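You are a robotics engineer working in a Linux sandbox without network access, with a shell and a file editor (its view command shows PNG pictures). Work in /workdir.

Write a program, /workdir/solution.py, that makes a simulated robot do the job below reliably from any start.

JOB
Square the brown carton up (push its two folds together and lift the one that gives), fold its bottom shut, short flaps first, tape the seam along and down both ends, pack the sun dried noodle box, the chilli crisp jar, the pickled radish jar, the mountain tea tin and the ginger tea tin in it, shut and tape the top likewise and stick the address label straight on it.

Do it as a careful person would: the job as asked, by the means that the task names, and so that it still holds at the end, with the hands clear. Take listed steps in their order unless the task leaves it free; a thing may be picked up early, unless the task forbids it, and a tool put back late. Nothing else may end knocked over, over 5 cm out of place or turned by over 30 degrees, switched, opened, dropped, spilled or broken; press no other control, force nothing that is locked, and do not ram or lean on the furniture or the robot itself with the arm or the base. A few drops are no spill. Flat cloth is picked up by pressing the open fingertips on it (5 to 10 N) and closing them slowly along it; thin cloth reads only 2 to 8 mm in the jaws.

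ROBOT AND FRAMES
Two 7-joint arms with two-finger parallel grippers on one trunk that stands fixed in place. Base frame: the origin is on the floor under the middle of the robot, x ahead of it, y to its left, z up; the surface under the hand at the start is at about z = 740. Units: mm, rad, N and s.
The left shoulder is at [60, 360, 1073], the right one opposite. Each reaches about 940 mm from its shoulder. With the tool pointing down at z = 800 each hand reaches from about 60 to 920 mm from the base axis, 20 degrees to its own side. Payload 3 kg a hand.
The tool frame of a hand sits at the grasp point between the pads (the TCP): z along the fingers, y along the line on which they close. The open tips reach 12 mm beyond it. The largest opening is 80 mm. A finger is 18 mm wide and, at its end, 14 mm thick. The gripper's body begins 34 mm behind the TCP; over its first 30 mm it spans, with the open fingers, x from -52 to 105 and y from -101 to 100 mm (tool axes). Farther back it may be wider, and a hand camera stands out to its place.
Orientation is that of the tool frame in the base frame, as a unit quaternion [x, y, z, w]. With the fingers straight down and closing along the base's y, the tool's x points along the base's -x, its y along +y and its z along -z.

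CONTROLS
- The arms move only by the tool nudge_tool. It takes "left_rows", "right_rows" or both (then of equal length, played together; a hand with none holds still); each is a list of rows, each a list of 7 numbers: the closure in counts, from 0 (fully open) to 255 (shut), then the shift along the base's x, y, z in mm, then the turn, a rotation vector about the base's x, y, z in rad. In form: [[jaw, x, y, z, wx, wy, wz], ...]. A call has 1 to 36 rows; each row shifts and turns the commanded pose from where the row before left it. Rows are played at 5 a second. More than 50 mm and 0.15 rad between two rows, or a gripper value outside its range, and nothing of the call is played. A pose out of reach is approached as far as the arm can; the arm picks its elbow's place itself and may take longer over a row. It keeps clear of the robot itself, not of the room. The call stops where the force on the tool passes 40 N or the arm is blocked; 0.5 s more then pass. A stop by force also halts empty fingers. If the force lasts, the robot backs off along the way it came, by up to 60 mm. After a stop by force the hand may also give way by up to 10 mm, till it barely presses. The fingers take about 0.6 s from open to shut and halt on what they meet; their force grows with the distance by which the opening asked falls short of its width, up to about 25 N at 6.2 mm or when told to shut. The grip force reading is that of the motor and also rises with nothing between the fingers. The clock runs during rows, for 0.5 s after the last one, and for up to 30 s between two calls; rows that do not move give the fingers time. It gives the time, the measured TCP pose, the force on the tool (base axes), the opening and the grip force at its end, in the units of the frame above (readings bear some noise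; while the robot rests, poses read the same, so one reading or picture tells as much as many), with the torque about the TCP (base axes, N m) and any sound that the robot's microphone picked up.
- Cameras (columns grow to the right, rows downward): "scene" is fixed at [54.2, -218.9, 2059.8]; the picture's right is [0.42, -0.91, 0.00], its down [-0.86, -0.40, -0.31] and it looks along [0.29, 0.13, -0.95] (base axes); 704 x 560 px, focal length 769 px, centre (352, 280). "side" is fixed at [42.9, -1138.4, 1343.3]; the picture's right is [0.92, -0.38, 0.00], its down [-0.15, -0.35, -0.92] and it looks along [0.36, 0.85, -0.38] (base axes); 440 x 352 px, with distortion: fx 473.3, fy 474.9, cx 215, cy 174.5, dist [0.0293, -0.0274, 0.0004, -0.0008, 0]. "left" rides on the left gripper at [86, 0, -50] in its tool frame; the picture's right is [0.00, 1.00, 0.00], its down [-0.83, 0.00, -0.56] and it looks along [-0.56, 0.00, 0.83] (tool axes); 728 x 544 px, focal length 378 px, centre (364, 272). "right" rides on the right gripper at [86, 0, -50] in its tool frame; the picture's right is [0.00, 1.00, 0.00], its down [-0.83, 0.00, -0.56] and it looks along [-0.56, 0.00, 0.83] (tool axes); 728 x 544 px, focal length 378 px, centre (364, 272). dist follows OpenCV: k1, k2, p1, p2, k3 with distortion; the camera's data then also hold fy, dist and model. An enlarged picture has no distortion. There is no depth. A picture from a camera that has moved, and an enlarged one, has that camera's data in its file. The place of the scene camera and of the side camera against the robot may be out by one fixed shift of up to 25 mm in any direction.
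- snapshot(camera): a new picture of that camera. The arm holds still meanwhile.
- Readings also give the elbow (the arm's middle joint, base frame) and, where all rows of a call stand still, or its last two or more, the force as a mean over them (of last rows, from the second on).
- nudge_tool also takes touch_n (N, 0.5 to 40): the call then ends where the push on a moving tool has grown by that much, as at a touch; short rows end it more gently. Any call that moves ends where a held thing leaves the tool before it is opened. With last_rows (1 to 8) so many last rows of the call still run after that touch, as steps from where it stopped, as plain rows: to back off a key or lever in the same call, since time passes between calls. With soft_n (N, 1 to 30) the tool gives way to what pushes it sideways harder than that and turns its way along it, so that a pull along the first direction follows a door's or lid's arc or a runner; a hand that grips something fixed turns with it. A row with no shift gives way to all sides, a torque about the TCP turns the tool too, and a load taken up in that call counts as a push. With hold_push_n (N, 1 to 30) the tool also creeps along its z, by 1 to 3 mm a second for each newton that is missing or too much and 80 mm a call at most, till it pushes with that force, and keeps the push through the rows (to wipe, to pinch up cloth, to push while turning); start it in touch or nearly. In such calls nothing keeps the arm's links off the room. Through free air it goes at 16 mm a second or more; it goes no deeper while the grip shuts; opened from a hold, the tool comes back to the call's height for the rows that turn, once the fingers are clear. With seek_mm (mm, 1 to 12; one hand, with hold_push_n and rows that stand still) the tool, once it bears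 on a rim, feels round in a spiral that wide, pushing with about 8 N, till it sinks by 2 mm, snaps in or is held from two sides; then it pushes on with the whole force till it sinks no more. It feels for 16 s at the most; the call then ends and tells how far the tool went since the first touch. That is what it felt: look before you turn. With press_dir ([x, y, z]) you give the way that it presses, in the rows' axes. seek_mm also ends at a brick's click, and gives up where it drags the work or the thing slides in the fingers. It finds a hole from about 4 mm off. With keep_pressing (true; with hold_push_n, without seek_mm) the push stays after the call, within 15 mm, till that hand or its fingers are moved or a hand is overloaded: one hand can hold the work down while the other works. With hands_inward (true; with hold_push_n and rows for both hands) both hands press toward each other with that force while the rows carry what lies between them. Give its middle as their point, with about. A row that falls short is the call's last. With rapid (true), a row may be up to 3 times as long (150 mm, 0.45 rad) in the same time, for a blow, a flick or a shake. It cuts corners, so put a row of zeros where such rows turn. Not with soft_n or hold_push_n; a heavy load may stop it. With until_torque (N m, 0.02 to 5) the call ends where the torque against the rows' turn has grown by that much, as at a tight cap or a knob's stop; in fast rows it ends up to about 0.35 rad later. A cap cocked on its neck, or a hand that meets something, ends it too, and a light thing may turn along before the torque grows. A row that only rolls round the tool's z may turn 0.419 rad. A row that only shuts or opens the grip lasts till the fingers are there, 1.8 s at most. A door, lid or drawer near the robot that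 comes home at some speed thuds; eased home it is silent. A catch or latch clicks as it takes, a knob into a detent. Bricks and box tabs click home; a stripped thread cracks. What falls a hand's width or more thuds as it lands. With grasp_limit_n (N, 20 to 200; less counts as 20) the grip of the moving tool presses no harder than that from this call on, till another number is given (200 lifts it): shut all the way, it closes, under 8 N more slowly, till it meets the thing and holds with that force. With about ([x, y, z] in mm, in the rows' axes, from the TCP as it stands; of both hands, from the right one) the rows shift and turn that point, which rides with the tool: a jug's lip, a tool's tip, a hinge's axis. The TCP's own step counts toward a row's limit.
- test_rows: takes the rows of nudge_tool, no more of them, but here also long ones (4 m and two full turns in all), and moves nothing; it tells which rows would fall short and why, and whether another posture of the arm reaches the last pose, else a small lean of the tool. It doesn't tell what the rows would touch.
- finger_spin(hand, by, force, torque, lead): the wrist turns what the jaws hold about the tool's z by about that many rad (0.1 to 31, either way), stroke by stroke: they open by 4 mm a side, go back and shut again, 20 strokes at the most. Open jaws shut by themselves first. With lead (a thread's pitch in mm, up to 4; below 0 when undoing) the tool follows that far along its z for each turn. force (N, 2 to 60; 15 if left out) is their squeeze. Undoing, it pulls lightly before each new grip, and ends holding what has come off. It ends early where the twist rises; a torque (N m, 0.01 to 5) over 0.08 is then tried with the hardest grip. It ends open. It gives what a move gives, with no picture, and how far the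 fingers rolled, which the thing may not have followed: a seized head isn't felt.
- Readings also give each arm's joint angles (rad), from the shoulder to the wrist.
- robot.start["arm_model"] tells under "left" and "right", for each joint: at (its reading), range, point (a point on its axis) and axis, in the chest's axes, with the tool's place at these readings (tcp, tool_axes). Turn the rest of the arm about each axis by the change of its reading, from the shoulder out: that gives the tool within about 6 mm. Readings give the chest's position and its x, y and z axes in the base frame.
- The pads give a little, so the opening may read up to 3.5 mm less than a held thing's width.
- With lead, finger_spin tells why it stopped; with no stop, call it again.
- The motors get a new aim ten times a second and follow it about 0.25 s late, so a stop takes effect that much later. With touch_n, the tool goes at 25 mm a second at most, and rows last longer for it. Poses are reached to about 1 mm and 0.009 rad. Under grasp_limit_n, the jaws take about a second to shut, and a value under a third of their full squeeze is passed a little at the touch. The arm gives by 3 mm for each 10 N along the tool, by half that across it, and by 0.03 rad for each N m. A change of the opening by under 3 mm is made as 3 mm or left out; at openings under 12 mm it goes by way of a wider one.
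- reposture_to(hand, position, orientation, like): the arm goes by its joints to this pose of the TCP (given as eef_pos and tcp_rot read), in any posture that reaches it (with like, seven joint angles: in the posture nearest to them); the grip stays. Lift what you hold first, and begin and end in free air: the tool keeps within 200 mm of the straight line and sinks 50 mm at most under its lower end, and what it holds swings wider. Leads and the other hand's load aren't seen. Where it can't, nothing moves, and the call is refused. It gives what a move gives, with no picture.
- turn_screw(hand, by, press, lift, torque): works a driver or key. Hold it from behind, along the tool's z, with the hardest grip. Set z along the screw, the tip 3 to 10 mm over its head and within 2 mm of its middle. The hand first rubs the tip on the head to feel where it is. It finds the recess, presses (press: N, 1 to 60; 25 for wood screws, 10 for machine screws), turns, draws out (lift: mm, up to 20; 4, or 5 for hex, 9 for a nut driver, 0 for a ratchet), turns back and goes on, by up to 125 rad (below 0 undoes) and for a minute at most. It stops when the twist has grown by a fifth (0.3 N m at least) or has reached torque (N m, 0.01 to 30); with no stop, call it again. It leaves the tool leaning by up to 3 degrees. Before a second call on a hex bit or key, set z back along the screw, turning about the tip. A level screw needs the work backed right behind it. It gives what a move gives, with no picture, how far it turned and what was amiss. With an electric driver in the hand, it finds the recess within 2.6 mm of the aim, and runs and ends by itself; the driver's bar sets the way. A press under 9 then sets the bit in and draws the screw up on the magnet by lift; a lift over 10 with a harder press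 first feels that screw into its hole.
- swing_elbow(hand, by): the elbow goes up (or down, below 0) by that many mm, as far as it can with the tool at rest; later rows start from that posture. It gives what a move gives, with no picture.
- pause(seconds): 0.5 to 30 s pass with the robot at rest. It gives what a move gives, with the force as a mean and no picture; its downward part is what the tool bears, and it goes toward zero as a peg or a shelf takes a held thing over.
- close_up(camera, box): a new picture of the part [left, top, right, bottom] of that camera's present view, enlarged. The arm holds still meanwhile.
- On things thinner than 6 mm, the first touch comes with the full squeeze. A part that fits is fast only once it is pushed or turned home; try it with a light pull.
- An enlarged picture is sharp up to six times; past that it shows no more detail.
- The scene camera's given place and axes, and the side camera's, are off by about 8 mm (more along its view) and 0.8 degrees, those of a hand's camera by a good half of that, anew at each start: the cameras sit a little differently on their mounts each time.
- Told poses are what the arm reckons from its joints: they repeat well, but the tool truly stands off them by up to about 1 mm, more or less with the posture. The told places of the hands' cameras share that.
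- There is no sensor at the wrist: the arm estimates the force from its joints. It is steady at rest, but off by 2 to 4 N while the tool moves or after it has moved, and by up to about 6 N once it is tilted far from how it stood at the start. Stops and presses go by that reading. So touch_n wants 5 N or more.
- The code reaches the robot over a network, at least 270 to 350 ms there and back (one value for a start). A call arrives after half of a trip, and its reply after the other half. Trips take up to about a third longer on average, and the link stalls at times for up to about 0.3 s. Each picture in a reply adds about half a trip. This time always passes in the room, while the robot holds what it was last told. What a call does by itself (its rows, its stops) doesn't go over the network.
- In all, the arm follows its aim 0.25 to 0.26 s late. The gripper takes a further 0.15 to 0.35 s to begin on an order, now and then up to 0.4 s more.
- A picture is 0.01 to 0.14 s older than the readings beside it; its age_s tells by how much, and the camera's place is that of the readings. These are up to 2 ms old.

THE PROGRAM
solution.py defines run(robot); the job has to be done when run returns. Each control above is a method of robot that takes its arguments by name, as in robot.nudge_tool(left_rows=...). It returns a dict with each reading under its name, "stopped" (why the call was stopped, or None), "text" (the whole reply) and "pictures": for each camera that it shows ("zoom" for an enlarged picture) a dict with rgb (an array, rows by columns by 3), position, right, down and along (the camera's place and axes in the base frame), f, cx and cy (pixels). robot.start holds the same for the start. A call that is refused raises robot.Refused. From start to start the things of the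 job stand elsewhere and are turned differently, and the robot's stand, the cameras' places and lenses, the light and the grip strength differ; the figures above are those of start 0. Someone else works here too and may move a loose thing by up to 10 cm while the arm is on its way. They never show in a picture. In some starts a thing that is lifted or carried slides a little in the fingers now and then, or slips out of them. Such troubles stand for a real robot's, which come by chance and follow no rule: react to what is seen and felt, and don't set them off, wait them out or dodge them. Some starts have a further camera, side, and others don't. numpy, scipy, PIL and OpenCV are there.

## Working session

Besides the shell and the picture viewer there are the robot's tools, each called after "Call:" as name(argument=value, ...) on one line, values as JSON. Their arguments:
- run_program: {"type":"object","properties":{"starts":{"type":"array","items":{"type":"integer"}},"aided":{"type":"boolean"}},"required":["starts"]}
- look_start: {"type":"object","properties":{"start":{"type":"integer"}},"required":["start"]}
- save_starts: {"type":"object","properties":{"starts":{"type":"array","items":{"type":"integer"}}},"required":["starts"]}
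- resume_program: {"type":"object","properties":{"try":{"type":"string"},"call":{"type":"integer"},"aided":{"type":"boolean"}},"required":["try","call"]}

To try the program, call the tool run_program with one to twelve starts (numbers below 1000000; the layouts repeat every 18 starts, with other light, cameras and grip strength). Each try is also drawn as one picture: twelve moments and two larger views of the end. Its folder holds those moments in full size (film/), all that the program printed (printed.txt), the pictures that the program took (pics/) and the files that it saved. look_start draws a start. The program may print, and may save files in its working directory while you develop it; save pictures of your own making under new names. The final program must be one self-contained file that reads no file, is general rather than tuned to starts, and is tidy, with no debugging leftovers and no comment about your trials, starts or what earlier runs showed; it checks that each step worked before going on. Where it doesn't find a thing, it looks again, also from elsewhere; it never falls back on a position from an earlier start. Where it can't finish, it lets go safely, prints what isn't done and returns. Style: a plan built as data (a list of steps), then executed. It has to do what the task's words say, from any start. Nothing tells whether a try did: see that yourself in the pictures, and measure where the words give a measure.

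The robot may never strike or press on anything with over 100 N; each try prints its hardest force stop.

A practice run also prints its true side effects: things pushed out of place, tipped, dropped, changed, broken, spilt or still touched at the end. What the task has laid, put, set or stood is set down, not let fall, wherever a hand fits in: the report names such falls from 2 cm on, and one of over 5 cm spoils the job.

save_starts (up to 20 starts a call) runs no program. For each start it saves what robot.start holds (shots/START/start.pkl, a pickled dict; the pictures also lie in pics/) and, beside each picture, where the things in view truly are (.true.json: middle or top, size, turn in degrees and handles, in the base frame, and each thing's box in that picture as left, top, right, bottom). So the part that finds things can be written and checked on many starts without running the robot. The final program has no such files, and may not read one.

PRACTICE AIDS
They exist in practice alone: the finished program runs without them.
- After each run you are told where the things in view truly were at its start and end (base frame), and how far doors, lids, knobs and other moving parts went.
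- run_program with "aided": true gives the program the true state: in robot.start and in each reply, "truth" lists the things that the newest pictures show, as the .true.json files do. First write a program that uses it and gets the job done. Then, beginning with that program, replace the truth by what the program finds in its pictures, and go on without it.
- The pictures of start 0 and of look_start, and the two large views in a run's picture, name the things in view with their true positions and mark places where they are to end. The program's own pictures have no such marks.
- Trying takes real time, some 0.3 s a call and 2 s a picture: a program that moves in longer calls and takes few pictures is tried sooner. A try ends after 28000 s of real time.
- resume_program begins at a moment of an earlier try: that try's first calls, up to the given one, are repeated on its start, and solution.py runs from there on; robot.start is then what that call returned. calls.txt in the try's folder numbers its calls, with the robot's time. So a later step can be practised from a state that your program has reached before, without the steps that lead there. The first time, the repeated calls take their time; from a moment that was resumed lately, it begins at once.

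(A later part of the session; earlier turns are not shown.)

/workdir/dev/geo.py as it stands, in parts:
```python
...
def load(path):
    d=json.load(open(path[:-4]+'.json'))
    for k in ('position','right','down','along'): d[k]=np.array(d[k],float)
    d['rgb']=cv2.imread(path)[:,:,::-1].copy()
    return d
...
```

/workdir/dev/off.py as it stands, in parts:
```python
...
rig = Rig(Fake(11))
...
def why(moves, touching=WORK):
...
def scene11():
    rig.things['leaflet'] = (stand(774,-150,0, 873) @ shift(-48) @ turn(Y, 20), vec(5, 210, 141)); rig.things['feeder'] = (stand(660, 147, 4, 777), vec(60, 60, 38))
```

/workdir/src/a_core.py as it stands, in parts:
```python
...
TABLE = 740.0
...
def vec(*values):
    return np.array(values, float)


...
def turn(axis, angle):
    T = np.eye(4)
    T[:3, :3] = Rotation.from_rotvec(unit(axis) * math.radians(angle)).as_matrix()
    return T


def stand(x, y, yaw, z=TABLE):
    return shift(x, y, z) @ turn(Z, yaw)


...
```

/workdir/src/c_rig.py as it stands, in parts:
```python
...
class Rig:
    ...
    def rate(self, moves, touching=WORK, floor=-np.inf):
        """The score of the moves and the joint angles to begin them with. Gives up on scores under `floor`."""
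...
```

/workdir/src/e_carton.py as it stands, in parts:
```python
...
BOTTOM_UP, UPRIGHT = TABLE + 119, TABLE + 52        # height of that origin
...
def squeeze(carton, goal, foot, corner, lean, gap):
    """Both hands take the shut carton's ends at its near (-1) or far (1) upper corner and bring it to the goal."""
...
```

```bash
cd /workdir && cat src/c_rig.py && cat src/e_carton.py && cat src/z_dev.py && cat dev/mk.py dev/off.py
```

```text
# ---------------------------------------------------------------- moving

class Move(NamedTuple):
    ways: dict                      # for one or both hands, equally long lists of poses or of (pose, opening)
    step: float = 45                # the longest row
    width: tuple = None             # the openings between which the jaws must then hold something
    sound: str = None               # what must be heard during it
    joints: dict = {}               # the postures in which hands begin, if they have to travel here first


def go(hand, *points, step=45, width=None, sound=None):
    return Move({hand: points}, step, width, sound)


def both(place, *values, step=45):
    """A move of both hands through place(hand, value) for each value."""
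    return Move({hand: [place(hand, value) for value in values] for hand in HANDS}, step)


def pose_of(point):
    return point[0] if isinstance(point, tuple) else point


def strokes(moves):
    """Equally long lists of the poses through which the moves lead each hand."""
    now = {hand: pose_of(way[0]) for move in moves[::-1] for hand, way in move.ways.items()}
    ways = {hand: [] for move in moves for hand in move.ways}
    for move in moves:
        count = len(next(iter(move.ways.values())))
        for k in range(count - 1, -1, -3)[::-1]:
            now.update({hand: pose_of(way[k]) for hand, way in move.ways.items()})
            for hand in ways:
                ways[hand].append(now[hand])
    return {hand: [pose_of(next(m.ways[hand][0] for m in moves if hand in m.ways))] + way for hand, way in ways.items()}


PARKED = {hand: shift(330, 480 * SIDE[hand], HIGH + 30) @ DOWN for hand in HANDS}
PARKED_JOINTS = vec(0, -0.9, 0, 2.7, 0, 1.4, 0)
WORK = ('table', 'carton')


class Rig:
    """The robot, with the poses and openings that its hands were last told."""

    def __init__(self, robot):
        self.robot, self.now = robot, robot.start
        self.arms = {h: Arm(robot.start['arm_model'][h], robot.start['chest position']) for h in HANDS}
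        self.aim = {h: self.pose(h) for h in HANDS}
        self.jaws = {h: 80 for h in HANDS}
        self.load = {h: None for h in HANDS}        # spheres round what a hand holds
        self.busy = None                            # the hand that must stay where it is
        self.heard = ''
        self.things = {'table': (shift(z=TABLE - 500), vec(3000, 3000, 510)),      # boxes that the arms avoid
                       'mast': (shift(-360), vec(200, 150, 3000)),
                       **{h + ' stand': (shift(50, 360 * SIDE[h], 640), vec(85, 85, 300)) for h in HANDS}}

    def pose(self, hand):
        T = shift(*self.now[hand + '_eef_pos'])
        T[:3, :3] = Rotation.from_quat(self.now[hand + '_tcp_rot']).as_matrix()
        return T

    def joints(self, hand):
        return np.array(self.now[hand + '_joint angles'])

    def force(self, hand):
        return np.array(self.now[hand + '_force'])

    def width(self, hand):
        return self.now[hand + '_grip_width']

    def outline(self, hand, joints=None):
        return self.arms[hand].outline(self.joints(hand) if joints is None else joints, self.load[hand])

    def nudge(self, move, **options):
        """Plays one move. False if it ended at a touch that was asked for."""
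        rows, aim = {h: [] for h in move.ways}, dict(self.aim)
        for points in zip(*move.ways.values()):
            goals = {}
            for hand, point in zip(rows, points):
                goals[hand], self.jaws[hand] = point if isinstance(point, tuple) else (point, self.jaws[hand])
            n = max(row_count(aim[h], goals[h], move.step, 0.14) for h in rows)
            for hand in rows:
                closure = round(255 * (1 - self.jaws[hand] / 80))
                rows[hand] += [[closure] + (np.concatenate(difference(aim[hand], goals[hand])) / n).tolist()] * n
            aim.update(goals)
        self.heard = ''
        for first in range(0, max(map(len, rows.values())), 36):
            self.now = self.robot.nudge_tool(**{h + '_rows': rows[h][first:first + 36] for h in rows}, **options)
            self.heard += ''.join(line for line in self.now['text'].splitlines() if line.startswith('heard'))
            if self.now['stopped'] or 'out of reach' in self.now['text'] or 'other arm' in self.now['text']:
                self.aim = {h: self.pose(h) for h in HANDS}
                if 'touch_n' in options and 'limit' not in (self.now['stopped'] or 'limit'):
                    return False
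                raise Trouble(self.now['stopped'] or 'a pose is out of reach')
        self.aim = aim
        if move.width and not all(move.width[0] < self.width(h) < move.width[1] for h in rows):
            raise Trouble('the jaws do not hold what they should')
        if move.sound and move.sound not in self.heard:
            raise Trouble('no %s was heard' % move.sound)
        return True

    def rise(self, hand):
        if self.aim[hand][2, 3] < HIGH - 60:
            self.nudge(go(hand, raised(self.aim[hand])))

    def route(self, hand, goal, other):
        """A way through free air to these joint angles, past the other arm's outline: (score, joint angles on it)."""
        arm, here = self.arms[hand], self.joints(hand)
        for spread, count in ((0, 1), (0.35, 60), (0.7, 200)):
            via = (here + goal) / 2 + np.random.default_rng(0).normal(0, spread, (count, 7))
            via = np.clip(via, *(arm.limits + [0.15, -0.15]).T)
            paths = np.concatenate([np.linspace(here, via, 9, axis=1)[:, 1:], np.linspace(via, goal, 9, axis=1)[:, 1:]], 1)
            room = np.minimum(self.room(hand, paths[:, :-1], ()), arm_room(self.outline(hand, paths[:, :-1]), other).min(1))
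            score = np.minimum(room, 0.6) - 0.02 * np.abs(np.diff(paths, axis=1)).sum((1, 2)) + 0.02 * np.abs(goal - here).sum()
            if score.max() > 0.45:
                break
        return score.max(), paths[np.argmax(score)]

    def travel(self, hand, pose, goal):
        """Goes to the pose, which the joint angles `goal` reach, in hops that keep the arm on a clear route."""
        score, path = self.route(hand, goal, self.outline(OTHER[hand]))
        if score < 0:
            raise Trouble('no clear way for the %s arm' % hand)
        for k, joints in enumerate(path):
            last = k == len(path) - 1
            corner = k == 7 and not np.allclose(2 * joints, path[6] + path[8])
            if last or corner or np.abs(path[k + 1] - self.joints(hand)).max() > 0.9:
                place, R = (pose[:3, 3], pose[:3, :3]) if last else self.arms[hand].forward(joints)[:2]
                try:
                    self.now = self.robot.reposture_to(hand=hand, position=place.tolist(), like=joints.tolist(),
                                                       orientation=Rotation.from_matrix(R).as_quat().tolist())
                except self.robot.Refused as refusal:
                    if last:
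                        raise Trouble(str(refusal))
                self.aim[hand] = self.pose(hand)
                if self.now['stopped']:
                    raise Trouble(self.now['stopped'])

    def park(self, hand):
        self.rise(hand)
        if np.linalg.norm(difference(self.aim[hand], PARKED[hand])[0]) > 10:
            self.travel(hand, PARKED[hand], self.arms[hand].solve(PARKED_JOINTS[None], PARKED[hand], 20)[0][0])

    def room(self, hand, paths, touching):
        """A score for the room that joint paths leave to the things; the hand may come near those in `touching`."""
        centres, radii = self.outline(hand, paths)
        score = np.inf
        for name, box in self.things.items():
            gaps = box_distance(box, centres, radii).min(1)
            score = np.minimum(score, gaps[:, :LINK_BEADS].min(1) / 100)
            if name not in touching:
                score = np.minimum(score, gaps[:, LINK_BEADS:].min(1) / 60)
        return score

    def postures(self, hand, stroke, touching):
        """The best few distinct joint paths along the stroke, and their scores: over 0 is feasible, 0.6 is easy."""
        arm = self.arms[hand]
        paths, margin = arm.follow(np.vstack([self.joints(hand), arm.seeds(39 * (hand != self.busy))]), np.array(stroke))
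        twist = 0.03 * np.abs(paths[..., [0, 2]]).max(1).sum(1) + 0.015 * np.abs(paths[..., 4]).max(1)
        good = np.argsort(-margin)[:max(1, (margin > 0).sum())]
        paths, score = paths[good], np.minimum(margin[good], 0.6)
        score = np.minimum(score, self.room(hand, paths, touching)) + 0.05 - twist[good]
        keep = []
        for i in np.argsort(-score):
            if len(keep) < 6 and all(np.abs(paths[i, 0] - paths[k, 0]).max() > 0.3 for k in keep):
                keep.append(i)
        return paths[keep], score[keep]

    def rate(self, moves, touching=WORK, floor=-np.inf):
        """The score of the moves and the joint angles to begin them with. Gives up on scores under `floor`."""
        options = {}
        for hand, stroke in filled(strokes(moves), 70, 0.3).items():
            paths, scores = options[hand] = self.postures(hand, stroke, touching)
            if scores[0] < floor:
                return scores[0], None
        if len(options) == 1:
            if OTHER[hand] == self.busy:
                scores = np.minimum(scores, arm_room(self.outline(hand, paths), self.outline(self.busy)).min(1))
            return scores.max(), {hand: paths[np.argmax(scores), 0]}
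        first = list(takewhile(lambda move: list(move.ways) == list(moves[0].ways)[:1], moves))
        alone = len(*filled(strokes(first), 70, 0.3).values()) - 1 if first else 0
        (left, left_scores), (right, right_scores) = options['left'], options['right']
        room = arm_room(self.outline('left', left[:, None, alone::2]), self.outline('right', right[None, :, alone::2]))
        room, scores = room.min(-1), np.minimum.outer(left_scores, right_scores)
        score = np.minimum(scores, room)
        i, k = np.unravel_index(np.argmax(score + 0.05 * (room + np.add.outer(left_scores, right_scores))), score.shape)
        return score[i, k], {'left': left[i, 0], 'right': right[k, 0]}

    def choose(self, variants, touching=WORK, floor=-np.inf, enough=0.5):
        """Of several lists of moves, the best one: (score, joint angles, moves)."""
        best = floor, None, None
        for moves in variants:
            score, joints = self.rate(moves, touching, best[0])
            if score > best[0]:
                best = score, joints, moves
            if best[0] >= enough:
                break
        return best

    def prepare(self, variants, touching=WORK):
        """The moves of the best variant. The first one of each hand tells the posture to travel into."""
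        score, joints, moves = self.choose(variants, touching, 0)
        if moves is None:
            raise Trouble('the arms cannot reach their work')
        joints.pop(self.busy, None)
        return [move._replace(joints={h: joints.pop(h) for h in move.ways if h in joints}) for move in moves]

    def play(self, moves):
        waiting = {hand for move in moves for hand in move.joints}
        for move in moves:
            for hand, joints in move.joints.items():
                other = OTHER[hand]
                self.rise(hand)
                if other != self.busy and (other in waiting or all(other not in m.ways for m in moves)):
                    self.park(other)
                self.travel(hand, pose_of(move.ways[hand][0]), joints)
                waiting.remove(hand)
            self.nudge(move)

    def perform(self, variants, touching=WORK):
        self.play(self.prepare(variants, touching))


# ---------------------------------------------------------------- moves on the carton. Its frame has the origin in
# the middle of the walls, x across the seam and away from the robot, y along the seam, z toward the flaps at hand

BOTTOM_UP, UPRIGHT = TABLE + 119, TABLE + 52        # height of that origin
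LID = 52                                            # outer face of the shut flaps
ACROSS = axes(-Z, Y)                                # fingers down, closing across the seam
CARD = (1.5, 8)                                     # what the jaws read on a flap


def placed(frame, moves):
    """The moves, given in the frame's axes, in those of the base."""
    def place(point):
        return (frame @ point[0], point[1]) if isinstance(point, tuple) else frame @ point
    return [move._replace(ways={h: [place(p) for p in way] for h, way in move.ways.items()}) for move in moves]


def from_above(moves):
    """The moves, with each hand coming down from the travelling height and going up to it again."""
    ways, out = strokes(moves), []
    for move in moves:
        fresh = {h: [raised(ways[h][0])] for h in move.ways if all(h not in m.ways for m in out)}
        out += [Move(fresh), move] if fresh else [move]
    return out + [go(hand, raised(way[-1])) for hand, way in ways.items()]


def clear_of_table(carton, foot, head, gap):
    """The carton's pose, moved up or down till its lowest edge is `gap` over the table."""
    lowest = min(apply(carton, (x, 0, z))[2] for x in (-74, 74) for z in (-foot, head))
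    return shift(z=TABLE + gap - lowest) @ carton


def stand_up(lying, goal, hand, camera):
    """Takes the lying carton by its upper long flap and stands it at the goal with that flap up."""
    foot, pitch = goal[2, 3] - TABLE, 35

    def rolled(angle):
        return lying @ shift(-74, 0, -foot) @ turn(Y, angle) @ shift(74, 0, foot)

    def on_flap(carton, skew=0):
        return carton @ shift(72, 0, 100) @ turn(Y, skew) @ axes(-Z, camera * Y)

    start, end = on_flap(lying, pitch), on_flap(goal)
    lift = [(on_flap(rolled(a), pitch - a), 7 + 28 * math.tan(math.radians(pitch - a))) for a in range(0, pitch + 1, 5)]
    carry = [on_flap(clear_of_table(blend(rolled(pitch), goal, s), foot, 119, 14)) for s in np.linspace(0, 1, 9)]
    return from_above([go(hand, (shift(*lying[:3, 2] * 55) @ start, 80), step=30), go(hand, start, step=30),
                       go(hand, lift[0]), go(hand, *lift[1:], step=8), go(hand, (lift[-1][0], 0), width=CARD),
                       go(hand, *carry, step=20, width=CARD), go(hand, end, step=4), go(hand, (end, 40))])


def squeeze(carton, goal, foot, corner, lean, gap):
    """Both hands take the shut carton's ends at its near (-1) or far (1) upper corner and bring it to the goal."""
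    def at_corner(hand, frame, room, back=0):
        side = SIDE[hand]
        return (frame @ shift(55 * corner, side * (114 + room), 33) @ turn(Y, lean * corner) @ shift(z=back)
                @ axes(-Z, side * Y))

    def upright(pose):
        return shift(*pose[:3, 3] + 70 * Z) @ axes(-Z, pose[:3, 0])

    way = [clear_of_table(blend(carton, goal, s), foot, LID, gap) for s in np.linspace(0, 1, 16)]
    return from_above([both(lambda hand, back: (upright(at_corner(hand, carton, 16, back)), 0), 45),
                       both(lambda hand, back: at_corner(hand, carton, 16, back), 45, 0, step=20),
                       both(lambda hand, room: at_corner(hand, carton, room), -3, step=4),
                       both(lambda hand, frame: at_corner(hand, frame, -3), *way, goal, step=10),
                       both(lambda hand, room: at_corner(hand, goal, room), 16, step=4),
                       both(lambda hand, back: at_corner(hand, goal, 16, back), 45, step=20),
                       both(lambda hand, back: upright(at_corner(hand, goal, 16, back)), 45)])


def fold_short_flap(carton, hand, side, peak=108):
    """The shut fingers take a short flap by its free edge and crease it past the flat."""
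    def on_edge(angle, press):
        c, s = cos_sin(angle)
        return shift(-28, side * (102 - 71 * s + 4 * c), 56 + 71 * c + 4 * s - press) @ DOWN

    return from_above(placed(carton, [
        go(hand, (on_edge(0, -7), 0)), go(hand, on_edge(0, 3.5), step=3),
        go(hand, *[on_edge(a, 3.5) for a in np.linspace(0, peak, 19)[1:]], step=8),
        go(hand, *[on_edge(a, 0) for a in np.linspace(peak, 45, 6)[1:]], on_edge(45, -70), step=20)]))


def fold_long_flaps(carton, hand, pitch=0):
    """This hand rolls each long flap in by its end while the other holds down what is folded."""
    holder, end = OTHER[hand], SIDE[hand]

    def pinch(side, angle, out=0):
        c, s = cos_sin(pitch)
        return (shift(70 * side, 0, 48) @ turn(Y, -angle * side) @ shift(2 * side, end * (91 + out), 54)
                @ axes(vec(0, -end * c, -s), Z))

    def roll(side):
        return [go(hand, (pinch(side, 0, 70), 50), step=30), go(hand, pinch(side, 0), step=20),
                go(hand, (pinch(side, 0), 0), width=CARD), go(hand, *[pinch(side, a) for a in np.linspace(5, 60, 12)])]

    def leave(side):
        return [go(hand, (pinch(side, 60), 12)), go(hand, pinch(side, 60, 70), step=15)]

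    def on_far_flap(height):
        return touch((36, -60 * end, LID + height), turn(Y, 25) @ DOWN, (-8, 0, 12))

    def on_short_flaps(height):
        return shift(-38, 0, 56 + height) @ DOWN

    def on_both(height):
        return shift(0, -70 * end, 60 + height) @ axes(-Z, -end * Y)

    return from_above(placed(carton, [
        go(holder, (on_short_flaps(60), 80)), go(holder, on_short_flaps(0), step=10), *roll(1),
        go(holder, on_short_flaps(104)), go(holder, (on_far_flap(95), 0), on_far_flap(40)),
        go(holder, on_far_flap(21), step=8), *leave(1), go(holder, on_far_flap(-1), step=6), *roll(-1),
        go(holder, (on_far_flap(75), 50), step=30), go(holder, on_both(75), on_both(55), step=30),
        go(holder, on_both(30), step=8), *leave(-1), go(holder, on_both(2), step=6), go(holder, on_both(75), step=15)]))


DROOP = 19                                          # the tape gun sags till its handle lies on the hand's camera
GUN_IN_HAND = turn(Y, DROOP)                        # gun axes: x toward the handle's tail, z toward the plate
GRASP = 70.0                                        # from the roll's middle to the jaws, along the handle
HANDLE = (17, 30)
ROLLER = vec(-108 - GRASP, -34.4, 0)
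GUN_BODY = np.array(beads((121, 0, 0), (-2, 0, 0), 19, 6) + beads((-142, -15, -12), (-172, -28, -12), 19, 2)
                    + beads((-142, -15, 12), (-172, -28, 12), 19, 2)
                    + [[30 * math.cos(a) - GRASP, 30 * math.sin(a) + 27, 0, 34] for a in np.arange(6) * math.pi / 3])
GUN_BODY[:, :3] = apply(GUN_IN_HAND, GUN_BODY[:, :3])


def gun_pose(along, height, slope):
    """The roller's axis `along` the pull, which runs toward -y; the handle rises at `slope` over the pull."""
    c, s = cos_sin(slope)
    return touch((0, -along, height), axes(-X, vec(0, -c, s)), ROLLER) @ np.linalg.inv(GUN_IN_HAND)


def holder_pose(along, height, aside=0):
    """One open finger on each long flap; as `aside` goes to 1 the hand turns and leans toward the robot."""
    return shift(0, -along, LID + height) @ turn(Z, 40 * aside) @ turn(X, -25 * aside) @ ACROSS @ shift(-8, 0, -12)


def gun_grasp(gun, lean, above=0):
    """`gun` has its origin under the roll's middle and its x toward the roller."""
    return gun @ shift(-GRASP, -27.3, 29 + above) @ DOWN @ turn(Y, -lean)


def take_gun(gun, lean):
    grasp = gun_grasp(gun, lean)
    return from_above([go('right', (gun_grasp(gun, lean, 70), 50)), go('right', grasp, step=15),
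                       go('right', (grasp, 0), width=HANDLE), go('right', gun_grasp(gun, lean, 100), step=10, width=HANDLE)])


def put_gun(gun, lean):
    """The sagging roller end meets the table first; the gun then levels itself in the jaws as they go down."""
    grasp = gun_grasp(gun, lean, 0.5)
    return from_above([go('right', gun_grasp(gun, lean, 110), step=20), go('right', grasp, step=6),
                       go('right', (grasp, 50)), go('right', gun_grasp(gun, lean, 70), step=15)])


def hold_lid(carton):
    """The left hand presses both long flaps shut and leans out of the gun's way."""
    return placed(carton, [
        go('left', (holder_pose(62, 150), 64)), go('left', holder_pose(62, 55)), go('left', holder_pose(62, 5), step=8),
        go('left', (holder_pose(62, 5), 50), *[holder_pose(62, 5 - 6 * s, s) for s in (0.25, 0.5, 0.75, 1)], step=8),
        go('left', holder_pose(62, -5, 1), step=8)])


def lay_tape(carton, first, last):
    """Up one end, along the seam and down the other end, with the handle at slopes from `first` to `last`."""
    def gun(*points, step=4, sound=None):
        return go('right', *[gun_pose(*point) for point in points], step=step, sound=sound)

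    def holder(along, height, back=0):
        return shift(-back) @ holder_pose(along, height, 1)

    return placed(carton, [
        gun((-135, 100, 105), step=45), gun((-135, 40, first), (-124, 6, first), step=20),
        gun((-108, 6, first), (-104, 42, first), step=3, sound='rip'), gun((-121, 44, first), (-121, 68, 105), step=8),
        gun((-96, 68, 95), (-93, 60, 95), (-84, 60, 95)),
        go('left', holder(62, 30), step=10), go('left', holder(62, 35, 130), holder(-20, 50, 150), step=25),
        gun((0, 60, 85), (80, 60, 72), step=8, sound='rip'),
        go('left', holder(-65, 35, 100), holder(-65, 25), step=25), go('left', holder(-65, -5), step=6),
        gun((102, 60, 70), (124, 61, 65)), gun((124, 58, last), (122, 42, last), step=15),
        gun((111, 42, last), (108, 6, last), step=3, sound='rip'), gun((112, 5, 40), (112, 5, 54), step=8, sound='snap'),
        gun((140, 5, 45), (160, 130, 65), step=20), go('left', holder(-65, 60), step=15)])


# ================================================================ development only
import pickle, time, sys
np.set_printoptions(precision=1, suppress=True, linewidth=200)
class Spy:
    """counts the calls and prints one line for each"""
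    def __init__(s, robot, n=0, loud=True):
        s.r = robot; s.n = n; s.Refused = robot.Refused; s.start = dict(robot.start); s.loud = loud; s.T = {}
        if 'left_eef_pos' not in s.start: s.start.update(s.pause(seconds=0.5))
        if 'arm_model' not in s.start: s.start.update(ARM0)
    def __getattr__(s, name):
        def call(**kw):
            try: r = getattr(s.r, name)(**kw)
            except s.Refused as e:
                print('REFUSED', name, str(e)[:200]); raise
            s.n += 1
            if 'truth' in r and r.get('pictures'): s.T = {t['name']: t for t in r['truth']}
            hands = [h for h in HANDS if h + '_rows' in kw or kw.get('hand') == h]
            extra = [l for l in r['text'].split('\n') if l and not l.startswith(('t:', 'left_', 'right_', 'chest', 'stops so far', 'hardest press', 'left joints', 'right joints', 'left joint', 'right joint'))] if hands else []
            extra = [e for e in extra if 'allow a turn' not in e]
            if hands and (s.loud or extra):
                print('%3d' % s.n, ' | '.join('%s %s F%s w%.0f' % (h[0], np.round(r[h + '_eef_pos']).astype(int), np.round(r[h + '_force']).astype(int), r[h + '_grip_width']) for h in hands),
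                      *([np.array(r[hands[0] + '_joint angles'])] if name == 'reposture_to' else []), *[e[:150] for e in extra])
            return r
        return call
def snap(rig, names=('wall', 'bottom'), cam='side', box=None, around=None, size=200):
    spy = rig.robot
    if around is not None:
        c = CAMS[cam]; d = vec(*around) - c['position']; z = d @ c['along']
        u, v, r = c['cx'] + c['f'] * (d @ c['right']) / z, c['cy'] + c['f'] * (d @ c['down']) / z, c['f'] * size / z
        H, W = c['shape']; box = [int(max(0, u - r)), int(max(0, v - r * .8)), int(min(W, u + r)), int(min(H, v + r * .8))]
    spy.close_up(camera=cam, box=box) if box else spy.snapshot(camera=cam)
    out = []
    for n, t in sorted(spy.T.items()):
        if any(k in n for k in names) and 'leaflet' not in n:
            n = n.replace('brown carton ', '').replace(' flap', '').replace('bottom', 'b').replace(' top', ' t')
            out.append('%s %.0f' % (n, t['now']) if 'now' in t else '%s %s y%s t%s' % (n, t.get('centre', t.get('top')), t.get('yaw'), t.get('tilt')))
    print('%3d SNAP' % spy.n, '; '.join(out))
    return spy.T
def true_carton(rig, near, which='bottom'):
    T = snap(rig, ('left wall', which), around=near[:3, 3], size=260)
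    if 'brown carton' not in T or 'brown carton back wall' not in T: T = {**snap(rig, (), cam='scene'), **T}
    f, k = vec(*T['brown carton']['centre']), vec(*T['brown carton back wall']['centre'])
    F = stand(*(f + k)[:2] / 2, yaw_of(near) + wrap(T['brown carton']['yaw'] - 90 - yaw_of(near), 180), (f + k)[2] / 2)
    rig.things['carton'] = (F, vec(76, 106, 119))
    print('    carton', F[:3, 3], 'yaw %.1f' % yaw_of(F), 'tilt', T['brown carton']['tilt'], 'skew', (k - f) @ F[:3, 1]); return F
def true_gun(rig, near):
    T = snap(rig, ('tape',), around=near); t = T['red tape gun']
    return stand(*t['handles'][0][:2], t['yaw']) @ shift(125, 27.3)
def in_hand(rig):
    T = rig.robot.T
    if 'red tape gun' in T: print('    in hand', apply(np.linalg.inv(rig.pose('right')), [T['red tape gun']['centre'], T['red tape gun']['handles'][0]]).ravel(), rig.now['right_ft_torque'])
def begin(robot, n, left, right, leaflet=(774, -150, 0)):
    rig = Rig(Spy(robot, n)); rig.things['leaflet'] = (stand(*leaflet, 873) @ shift(-48) @ turn(Y, 20), vec(5, 210, 141)); rig.things['feeder'] = (stand(660, 147, 4, 777), vec(60, 60, 38)); rig.jaws = {'left': left, 'right': right}
    return rig
_choose = Rig.choose
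def choose(self, variants, touching=WORK, floor=-np.inf, enough=0.5):
    variants = list(variants); r = _choose(self, variants, touching, floor, enough)
    if floor == 0 and (r[0] < 0.4 or len(variants) > 1): print('    score %.2f' % r[0], [i for i, v in enumerate(variants) if v is r[2]], r[1])
    return r
Rig.choose = choose
_travel = Rig.travel
def travel(self, hand, pose, goal):
    sc = self.route(hand, goal, self.outline(OTHER[hand]))[0]
    if sc < 0.4: print('    route %s %.2f' % (hand, sc))
    _travel(self, hand, pose, goal)
Rig.travel = travel
def true_roller(rig, F):
    rig.robot.close_up(camera='side', box=[100, 20, 360, 230]); T = rig.robot.T
    c, h = apply(np.linalg.inv(F), [T['red tape gun']['centre'], T['red tape gun']['handles'][0]])[:, 1:]
    a = math.atan2(*(c - h)[::-1]) - math.atan2(17.3, 93); u = vec(math.cos(a), math.sin(a))
    cart = apply(np.linalg.inv(F), T['brown carton']['centre'])[1] if 'brown carton' in T else np.nan
    return 'true roller', (h + 233 * u - 34.4 * vec(-u[1], u[0])) * [-1, 1], 'slope %.0f' % -math.degrees(a), 'carton %.0f' % cart
"""mk.py START TAIL: builds solution.py from src/ with the development tail"""
import sys, glob, pickle, numpy as np
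st = pickle.load(open(f'/workdir/shots/{int(sys.argv[1]) % 18}/start.pkl', 'rb'))
cams = {c: {**{k: np.array(p[k]).tolist() for k in ('position', 'right', 'down', 'along', 'f', 'cx', 'cy')}, 'shape': p['rgb'].shape[:2]} for c, p in st['pictures'].items() if c in ('side', 'scene')}
s = ''.join(open(f).read() for f in sorted(glob.glob('/workdir/src/*.py')))
s += 'CAMS = %r\nARM0 = %r\n' % (cams, {'arm_model': st['arm_model']})
open('/workdir/solution.py', 'w').write(s + (open(sys.argv[2]).read() if sys.argv[2] != '-' else sys.stdin.read()))
"""offline use of the program's parts"""
import glob, pickle, sys
exec(''.join(open(f).read() for f in sorted(glob.glob('/workdir/src/*.py'))))
class Fake:
    Refused = RuntimeError
    def __init__(s, n): s.start = pickle.load(open(f'/workdir/shots/{n}/start.pkl', 'rb'))
rig = Rig(Fake(11))
def hand_gap(Tl, Tr, load=None, wl=80):
    f = np.array(beads((0,wl/2+7,4),(0,wl/2+13,-26),10,3) + beads((0,-wl/2-7,4),(0,-wl/2-13,-26),10,3))
    a = np.vstack([HAND_BODY, f]); b = HAND_BODY if load is None else np.vstack([HAND_BODY, load])
    return (np.linalg.norm(apply(Tl, a[:, :3])[:, None] - apply(Tr, b[:, :3])[None], axis=-1) - a[:, 3, None] - b[:, 3]).min()
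Rig.choose = _choose
def why(moves, touching=WORK):
    ways = filled(strokes(moves), 70, 0.3); best = {}
    for hand, stroke in ways.items():
        arm = rig.arms[hand]; paths, sc = rig.postures(hand, stroke, touching); best[hand] = paths; q = paths[0]
        err = np.linalg.norm(arm.forward(q)[0] - np.array(stroke)[:, :3, 3], axis=1)
        free = np.minimum(q - arm.limits[:, 0], arm.limits[:, 1] - q); k = np.unravel_index(free.argmin(), free.shape)
        c, r = rig.outline(hand, q)
        rooms = {n: (round(box_distance(b, c, r)[:, :LINK_BEADS].min()), round(box_distance(b, c, r)[:, LINK_BEADS:].min())) for n, b in rig.things.items()}
        print(hand, np.round(sc, 2).tolist(), 'err %.0f at %d/%d' % (err.max(), err.argmax(), len(q)), stroke[err.argmax()][:3, 3], 'limit j%d %.2f at %d' % (k[1] + 1, free.min(), k[0]), 'j4min %.2f j6 %.2f' % (q[:, 3].min(), np.abs(q[:, 5]).min()), {n: v for n, v in rooms.items() if v[0] < 60 or (v[1] < 40 and n not in touching)})
    if len(best) == 2:
        room = arm_room(rig.outline('left', best['left'][0]), rig.outline('right', best['right'][0])); print('arms', np.round(room, 2).tolist())
def scene11():
    rig.things['leaflet'] = (stand(774,-150,0, 873) @ shift(-48) @ turn(Y, 20), vec(5, 210, 141)); rig.things['feeder'] = (stand(660, 147, 4, 777), vec(60, 60, 38))
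```

View /workdir/start0/pics/000_scene.png

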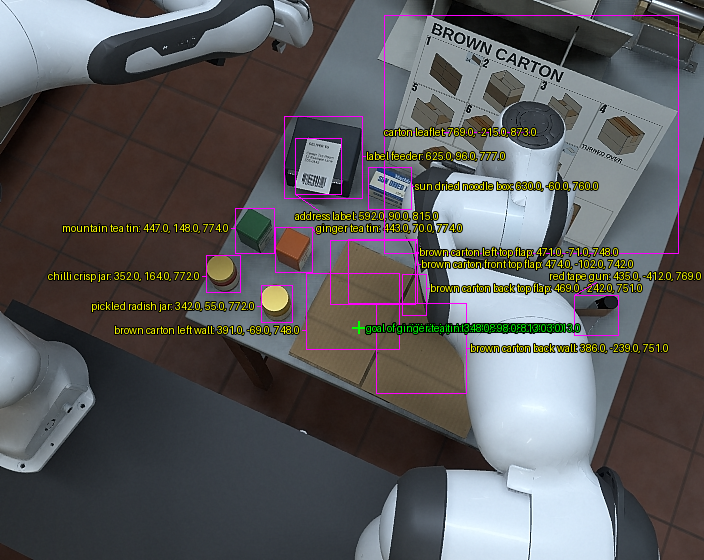

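```bash
cd /workdir && ls runs | tail -5; ls runs/$(ls runs | tail -1); python3 -c "
import json
d=json.load(open('shots/11/pics/000_scene.true.json')) if False else None
"; ls shots/11 shots/11/pics; cat dev/lay.py | head -40; python3 - <<'E'
import json,glob
f=glob.glob('/workdir/shots/11/**/*scene*.true.json',recursive=True)[0]
for t in json.load(open(f))['things']: print(t)
E
```

```text
070_start11
070_start29
071_start11
072_start11
073_start11
calls.txt
film
film.png
pics
printed.txt
solution.py
shots/11:
pics
start.pkl

shots/11/pics:
000_left.json
000_left.png
000_left.true.json
000_right.json
000_right.png
000_right.true.json
000_scene.json
000_scene.png
000_scene.true.json
000_side.json
000_side.png
000_side.true.json
import json,glob,numpy as np,math,cv2
def truth(s):
    T={}
    for f in glob.glob(f'shots/{s}/pics/*.true.json'):
        d=json.load(open(f))
        for t in (d if isinstance(d,list) else d.get('things',d)): T[t['name']]=t
    return T
if __name__=='__main__':
    tiles=[]
    for s in range(18):
        T=truth(s)
        c=T.get('brown carton')
        if c is None:
            print(s,'no carton',list(T)); continue
        a=math.radians(c['yaw']+90); R=np.array([[math.cos(a),math.sin(a)],[-math.sin(a),math.cos(a)]])
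        o=np.array(c['centre'][:2])+R.T@[0,-70]
        print(s,'flat centre',o.round(),'yaw',c['yaw']+90,end=' | ')
        im=np.full((500,760,3),255,np.uint8)
        def P(p): return (int(380-p[1]),int(380-p[0]))
        def box(cen,sz,yaw,col):
            y=math.radians(yaw)-a; u=np.array([math.cos(y),math.sin(y)]); v=np.array([-u[1],u[0]])
            q=R@(np.array(cen[:2])-o)
            cv2.polylines(im,[np.array([P(q+u*i*sz[0]/2+v*j*sz[1]/2) for i,j in((1,1),(1,-1),(-1,-1),(-1,1))])],True,col,2)
        box(o,[340,232],c['yaw'],(0,80,160))
        for n,t in T.items():
            if 'brown' in n or 'centre' not in t: continue
            q=R@(np.array(t['centre'][:2])-o)
            print(n.split()[0],q.round().astype(int),round(t['yaw']-c['yaw']-90),end='; ')
            if 'jar' in n: cv2.circle(im,P(q),25,(0,160,200),2)
            else: box(t['centre'],t['size'],t['yaw'],(0,0,200) if 'gun' in n else (0,120,0) if 'tin' in n else (200,0,0) if 'noodle' in n else (90,90,90))
        for sh in ((60,360),(60,-360)): cv2.circle(im,P(R@(np.array(sh)-o)),20,(0,0,0),-1)
        cv2.putText(im,f'{s} c={o.round()} yaw={c["yaw"]+90}',(10,30),0,1,(0,0,0),2)
        print(); tiles.append(cv2.resize(im,None,fx=.42,fy=.42,interpolation=cv2.INTER_AREA))
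    while len(tiles)%4: tiles.append(tiles[0]*0)
    cv2.imwrite('pics/lay.png',np.vstack([np.hstack(tiles[i:i+4]) for i in range(0,len(tiles),4)]))
{'name': 'brown carton', 'centre': [378.0, -52.0, 742.0], 'size': [200.0, 96.0, 4.0], 'yaw': -90.0, 'tilt': 0, 'foot_top_z': [740.0, 743.0], 'box': [308, 264, 397, 336]}
{'name': 'sun dried noodle box', 'centre': [630.0, -45.0, 760.0], 'size': [116.0, 44.0, 40.0], 'yaw': -90.0, 'tilt': 0, 'foot_top_z': [740.0, 780.0], 'box': [202, 171, 261, 244]}
{'name': 'brown carton inside', 'top': [336.0, -52.0, 813.0], 'size': [188.0, 128.0], 'yaw': -90.0}
{'name': 'chilli crisp jar', 'centre': [311.0, 208.0, 772.0], 'size': [50.0, 50.0, 64.0], 'yaw': -33.0, 'tilt': 0, 'foot_top_z': [740.0, 804.0], 'box': [304, 408, 337, 442]}
{'name': 'pickled radish jar', 'centre': [332.0, 110.0, 772.0], 'size': [50.0, 50.0, 64.0], 'yaw': 99.0, 'tilt': 0, 'foot_top_z': [740.0, 804.0], 'box': [323, 346, 355, 382]}
{'name': 'mountain tea tin', 'centre': [460.0, 184.0, 774.0], 'size': [47.0, 47.0, 68.0], 'yaw': -88.0, 'tilt': 0, 'foot_top_z': [740.0, 808.0], 'box': [225, 345, 268, 388]}
{'name': 'ginger tea tin', 'centre': [518.0, 116.0, 774.0], 'size': [47.0, 47.0, 68.0], 'yaw': -79.0, 'tilt': 0, 'foot_top_z': [740.0, 808.0], 'box': [216, 292, 258, 334]}
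{'name': 'address label', 'centre': [625.0, 143.0, 815.0], 'size': [62.0, 100.0, 0.0], 'yaw': -86.0, 'tilt': 0, 'foot_top_z': [814.0, 816.0], 'box': [135, 261, 204, 316]}
{'name': 'carton leaflet', 'centre': [774.0, -150.0, 873.0], 'size': [420.0, 193.0, 265.0], 'yaw': -90.0, 'tilt': 0, 'foot_top_z': [740.0, 1005.0], 'box': [35, 0, 299, 247]}
{'name': 'brown carton back top flap', 'centre': [462.0, -192.0, 751.0], 'handles': [[489.0, -192.0, 751.0]], 'moves': 'turns', 'axis': [0.0, 1.0, 0.0], 'pivot': [426.0, -192.0, 751.0], 'now': 0.0, 'shut_open': [90.0, 0.0], 'box': [313, 132, 398, 237]}
{'name': 'red tape gun', 'centre': [500.0, -369.0, 769.0], 'size': [307.0, 125.0, 58.0], 'yaw': 7.0, 'tilt': 0, 'foot_top_z': [740.0, 798.0], 'handles': [[409.0, -398.0, 769.0]], 'box': [316, 32, 468, 123]}
{'name': 'brown carton right top flap', 'centre': [458.0, -222.0, 744.0], 'handles': [[485.0, -222.0, 744.0]], 'moves': 'turns', 'axis': [0.0, -1.0, 0.03], 'pivot': [422.0, -222.0, 744.0], 'now': -0.0, 'shut_open': [90.0, 0.0]}
{'name': 'brown carton front top flap', 'centre': [461.0, -52.0, 742.0], 'handles': [[489.0, -52.0, 742.0]], 'moves': 'turns', 'axis': [0.0, -1.0, 0.0], 'pivot': [426.0, -52.0, 742.0], 'now': 0.0, 'shut_open': [90.0, 0.0], 'box': [274, 220, 347, 307]}
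{'name': 'brown carton left top flap', 'centre': [457.0, -22.0, 748.0], 'handles': [[485.0, -22.0, 748.0]], 'moves': 'turns', 'axis': [0.0, 1.0, -0.03], 'pivot': [422.0, -22.0, 748.0], 'now': 0.0, 'shut_open': [90.0, 0.0], 'box': [275, 223, 348, 307]}
{'name': 'brown carton back wall', 'centre': [378.0, -192.0, 751.0], 'moves': 'turns', 'axis': [-1.0, 0.0, 0.0], 'pivot': [378.0, -292.0, 749.0], 'now': 178.0, 'shut_open': [90.0, 0.0], 'box': [347, 148, 448, 264]}
{'name': 'brown carton right wall', 'centre': [378.0, -222.0, 744.0], 'moves': 'turns', 'axis': [-1.0, 0.0, 0.0], 'pivot': [378.0, -152.0, 743.0], 'now': 2.0, 'shut_open': [90.0, 0.0]}
```

```bash
cd /workdir && cat > /tmp/a.py <<'E'
exec(open('/workdir/dev/off.py').read()); scene11()
import time
for x,y,yaw in ((450,-40,0),(450,-120,0),(410,-160,-15),(520,-100,0)):
  for lean in (20,45):
    F=stand(x,y,yaw,BOTTOM_UP); G=stand(x+20,y,yaw,TABLE+74)@turn(Y,90)
    rig.things['carton']=(F,vec(76,106,119))
    m=squeeze(F,G,119,-1,lean,12)
    t=time.time(); s=rig.rate(m)[0]; print((x,y,yaw),lean,'%.2f'%s,'%.1fs'%(time.time()-t)); why(m)
E
OMP_NUM_THREADS=1 python3 /tmp/a.py
```

```text
(450, -40, 0) 20 -0.73 0.2s
left [-0.25, -0.25, -0.27, -0.28, -0.37] err 0 at 5/28 [395.  90. 892.] limit j4 0.31 at 5 j4min 1.00 j6 0.26 {'leaflet': (-14, -15), 'feeder': (79, -16)}
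right [-0.73, -0.73, -0.74, -0.77, -0.85] err 0 at 5/28 [ 395. -170.  892.] limit j4 0.10 at 5 j4min 1.20 j6 0.06 {'leaflet': (-36, -44)}
arms [1.03, 1.03, 1.03, 1.03, 1.1, 1.12, 0.87, 0.87, 0.87, 0.81, 0.77, 0.75, 0.72, 0.7, 0.69, 0.69, 0.72, 0.93, 0.97, 0.91, 0.89, 0.91, 0.95, 1.01, 1.01, 0.98, 1.0, 0.98]
(450, -40, 0) 45 -0.70 0.1s
left [0.13, 0.12, 0.1, 0.03, -0.63] err 1 at 6/27 [395.  90. 892.] limit j4 0.28 at 5 j4min 1.57 j6 0.34 {'leaflet': (55, 53), 'feeder': (154, 15)}
right [-0.7] err 0 at 6/27 [ 395. -170.  892.] limit j4 0.15 at 5 j4min 1.66 j6 0.16 {'mast': (-58, 355), 'leaflet': (51, 48)}
arms [0.64, 0.64, 0.63, 0.61, 0.59, 0.49, 0.33, 0.08, 0.12, 0.33, 0.39, 0.41, 0.43, 0.45, 0.48, 0.45, 0.4, 0.35, 0.57, 0.59, 0.61, 0.68, 0.76, 0.77, 0.74, 0.82, 0.79]
(450, -120, 0) 20 -55.97 0.1s
left [-55.97] err 274 at 27/28 [ 545.3   10.  1090. ] limit j4 0.00 at 19 j4min 0.10 j6 0.41 {'table': (42, -29), 'left stand': (57, 268), 'leaflet': (-35, -43), 'feeder': (-13, -17), 'carton': (27, -77)}
right [-0.74, -0.79, -0.85] err 0 at 5/28 [ 395. -250.  892.] limit j4 0.00 at 5 j4min 1.30 j6 0.00 {'mast': (53, 439), 'leaflet': (-36, -44)}
arms [0.72, 0.72, 0.71, 0.71, 0.7, 0.7, 0.56, 0.55, 0.54, 0.56, 0.58, 0.62, 0.67, 0.72, 0.75, 0.78, 0.81, 1.01, 1.02, 0.81, 0.56, 0.59, 0.83, 1.12, 1.4, 1.65, 2.05, 2.52]
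(450, -120, 0) 45 -1.19 0.1s
left [0.23, 0.18, 0.11, 0.05, -0.35] err 0 at 6/27 [395.  10. 892.] limit j4 0.46 at 5 j4min 1.37 j6 0.44 {'leaflet': (51, 48)}
right [-1.19] err 15 at 22/27 [ 534.8 -250.   970.8] limit j4 0.04 at 5 j4min 1.76 j6 0.07 {'mast': (-34, 363), 'leaflet': (51, 48)}
arms [0.52, 0.52, 0.51, 0.5, 0.46, 0.33, 0.32, 0.1, 0.08, 0.15, 0.24, 0.28, 0.32, 0.37, 0.44, 0.45, 0.37, 0.32, 0.53, 0.54, 0.57, 0.64, 0.77, 0.75, 0.72, 0.68, 0.64]
(410, -160, -15) 20 -55.50 0.1s
left [-55.5] err 298 at 25/28 [ 536.4  -53.9 1090. ] limit j4 0.00 at 20 j4min 0.10 j6 0.25 {'table': (41, -49), 'left stand': (57, 289), 'leaflet': (-2, -4), 'feeder': (33, 23), 'carton': (36, -26)}
right [-7.01] err 61 at 5/28 [ 323.2 -271.3  892. ] limit j4 0.00 at 4 j4min 1.74 j6 1.05 {'mast': (-72, 367), 'leaflet': (42, 34)}
arms [0.66, 0.66, 0.66, 0.65, 0.56, 0.48, 0.36, 0.38, 0.33, 0.29, 0.27, 0.26, 0.26, 0.27, 0.27, 0.26, 0.31, 0.55, 0.64, 0.56, 0.67, 1.05, 1.1, 1.25, 1.39, 1.52, 1.83, 2.24]
(410, -160, -15) 45 -15.24 0.1s
left [0.09, 0.08, -0.01, -0.52] err 1 at 6/27 [390.5 -20.2 892. ] limit j4 0.48 at 5 j4min 1.03 j6 0.29 {}
right [-15.24] err 131 at 5/27 [ 313.  -268.6  925.9] limit j4 0.00 at 4 j4min 2.17 j6 0.23 {'mast': (37, 324)}
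arms [1.12, 1.12, 1.12, 1.12, 1.2, 1.57, 1.37, 0.76, 0.71, 0.83, 0.87, 0.87, 0.87, 0.87, 0.87, 0.87, 0.85, 0.87, 1.08, 1.09, 0.98, 0.76, 0.67, 0.67, 0.64, 0.67, 0.66]
(520, -100, 0) 20 -55.38 0.1s
left [-55.38] err 310 at 25/28 [ 615.3   30.  1090. ] limit j4 0.00 at 20 j4min 0.10 j6 0.36 {'table': (40, -55), 'left stand': (56, 312), 'leaflet': (-51, -50), 'feeder': (69, 10), 'carton': (-57, -91)}
right [-1.14] err 13 at 18/28 [ 615.3 -230.   884.4] limit j4 0.26 at 5 j4min 0.64 j6 0.08 {'leaflet': (-40, -44)}
arms [1.0, 1.0, 0.99, 0.99, 1.07, 1.12, 0.87, 0.87, 0.78, 0.72, 0.68, 0.65, 0.64, 0.63, 0.62, 0.63, 0.68, 0.93, 1.02, 0.92, 0.8, 0.56, 0.44, 0.49, 0.6, 0.66, 0.95, 1.28]
(520, -100, 0) 45 -2.52 0.1s
left [-0.14, -0.15, -0.15, -0.25] err 0 at 6/27 [465.  30. 892.] limit j4 0.55 at 5 j4min 0.95 j6 0.37 {'leaflet': (-2, -8)}
right [-2.52] err 13 at 6/27 [ 465. -230.  892.] limit j4 0.23 at 4 j4min 1.40 j6 0.10 {'leaflet': (-2, -8)}
arms [1.12, 1.12, 1.12, 1.12, 1.12, 1.12, 1.14, 0.87, 0.87, 0.87, 0.87, 0.87, 0.77, 0.68, 0.61, 0.56, 0.52, 0.49, 0.69, 0.71, 0.71, 0.74, 0.81, 0.82, 0.79, 0.86, 0.87]
```

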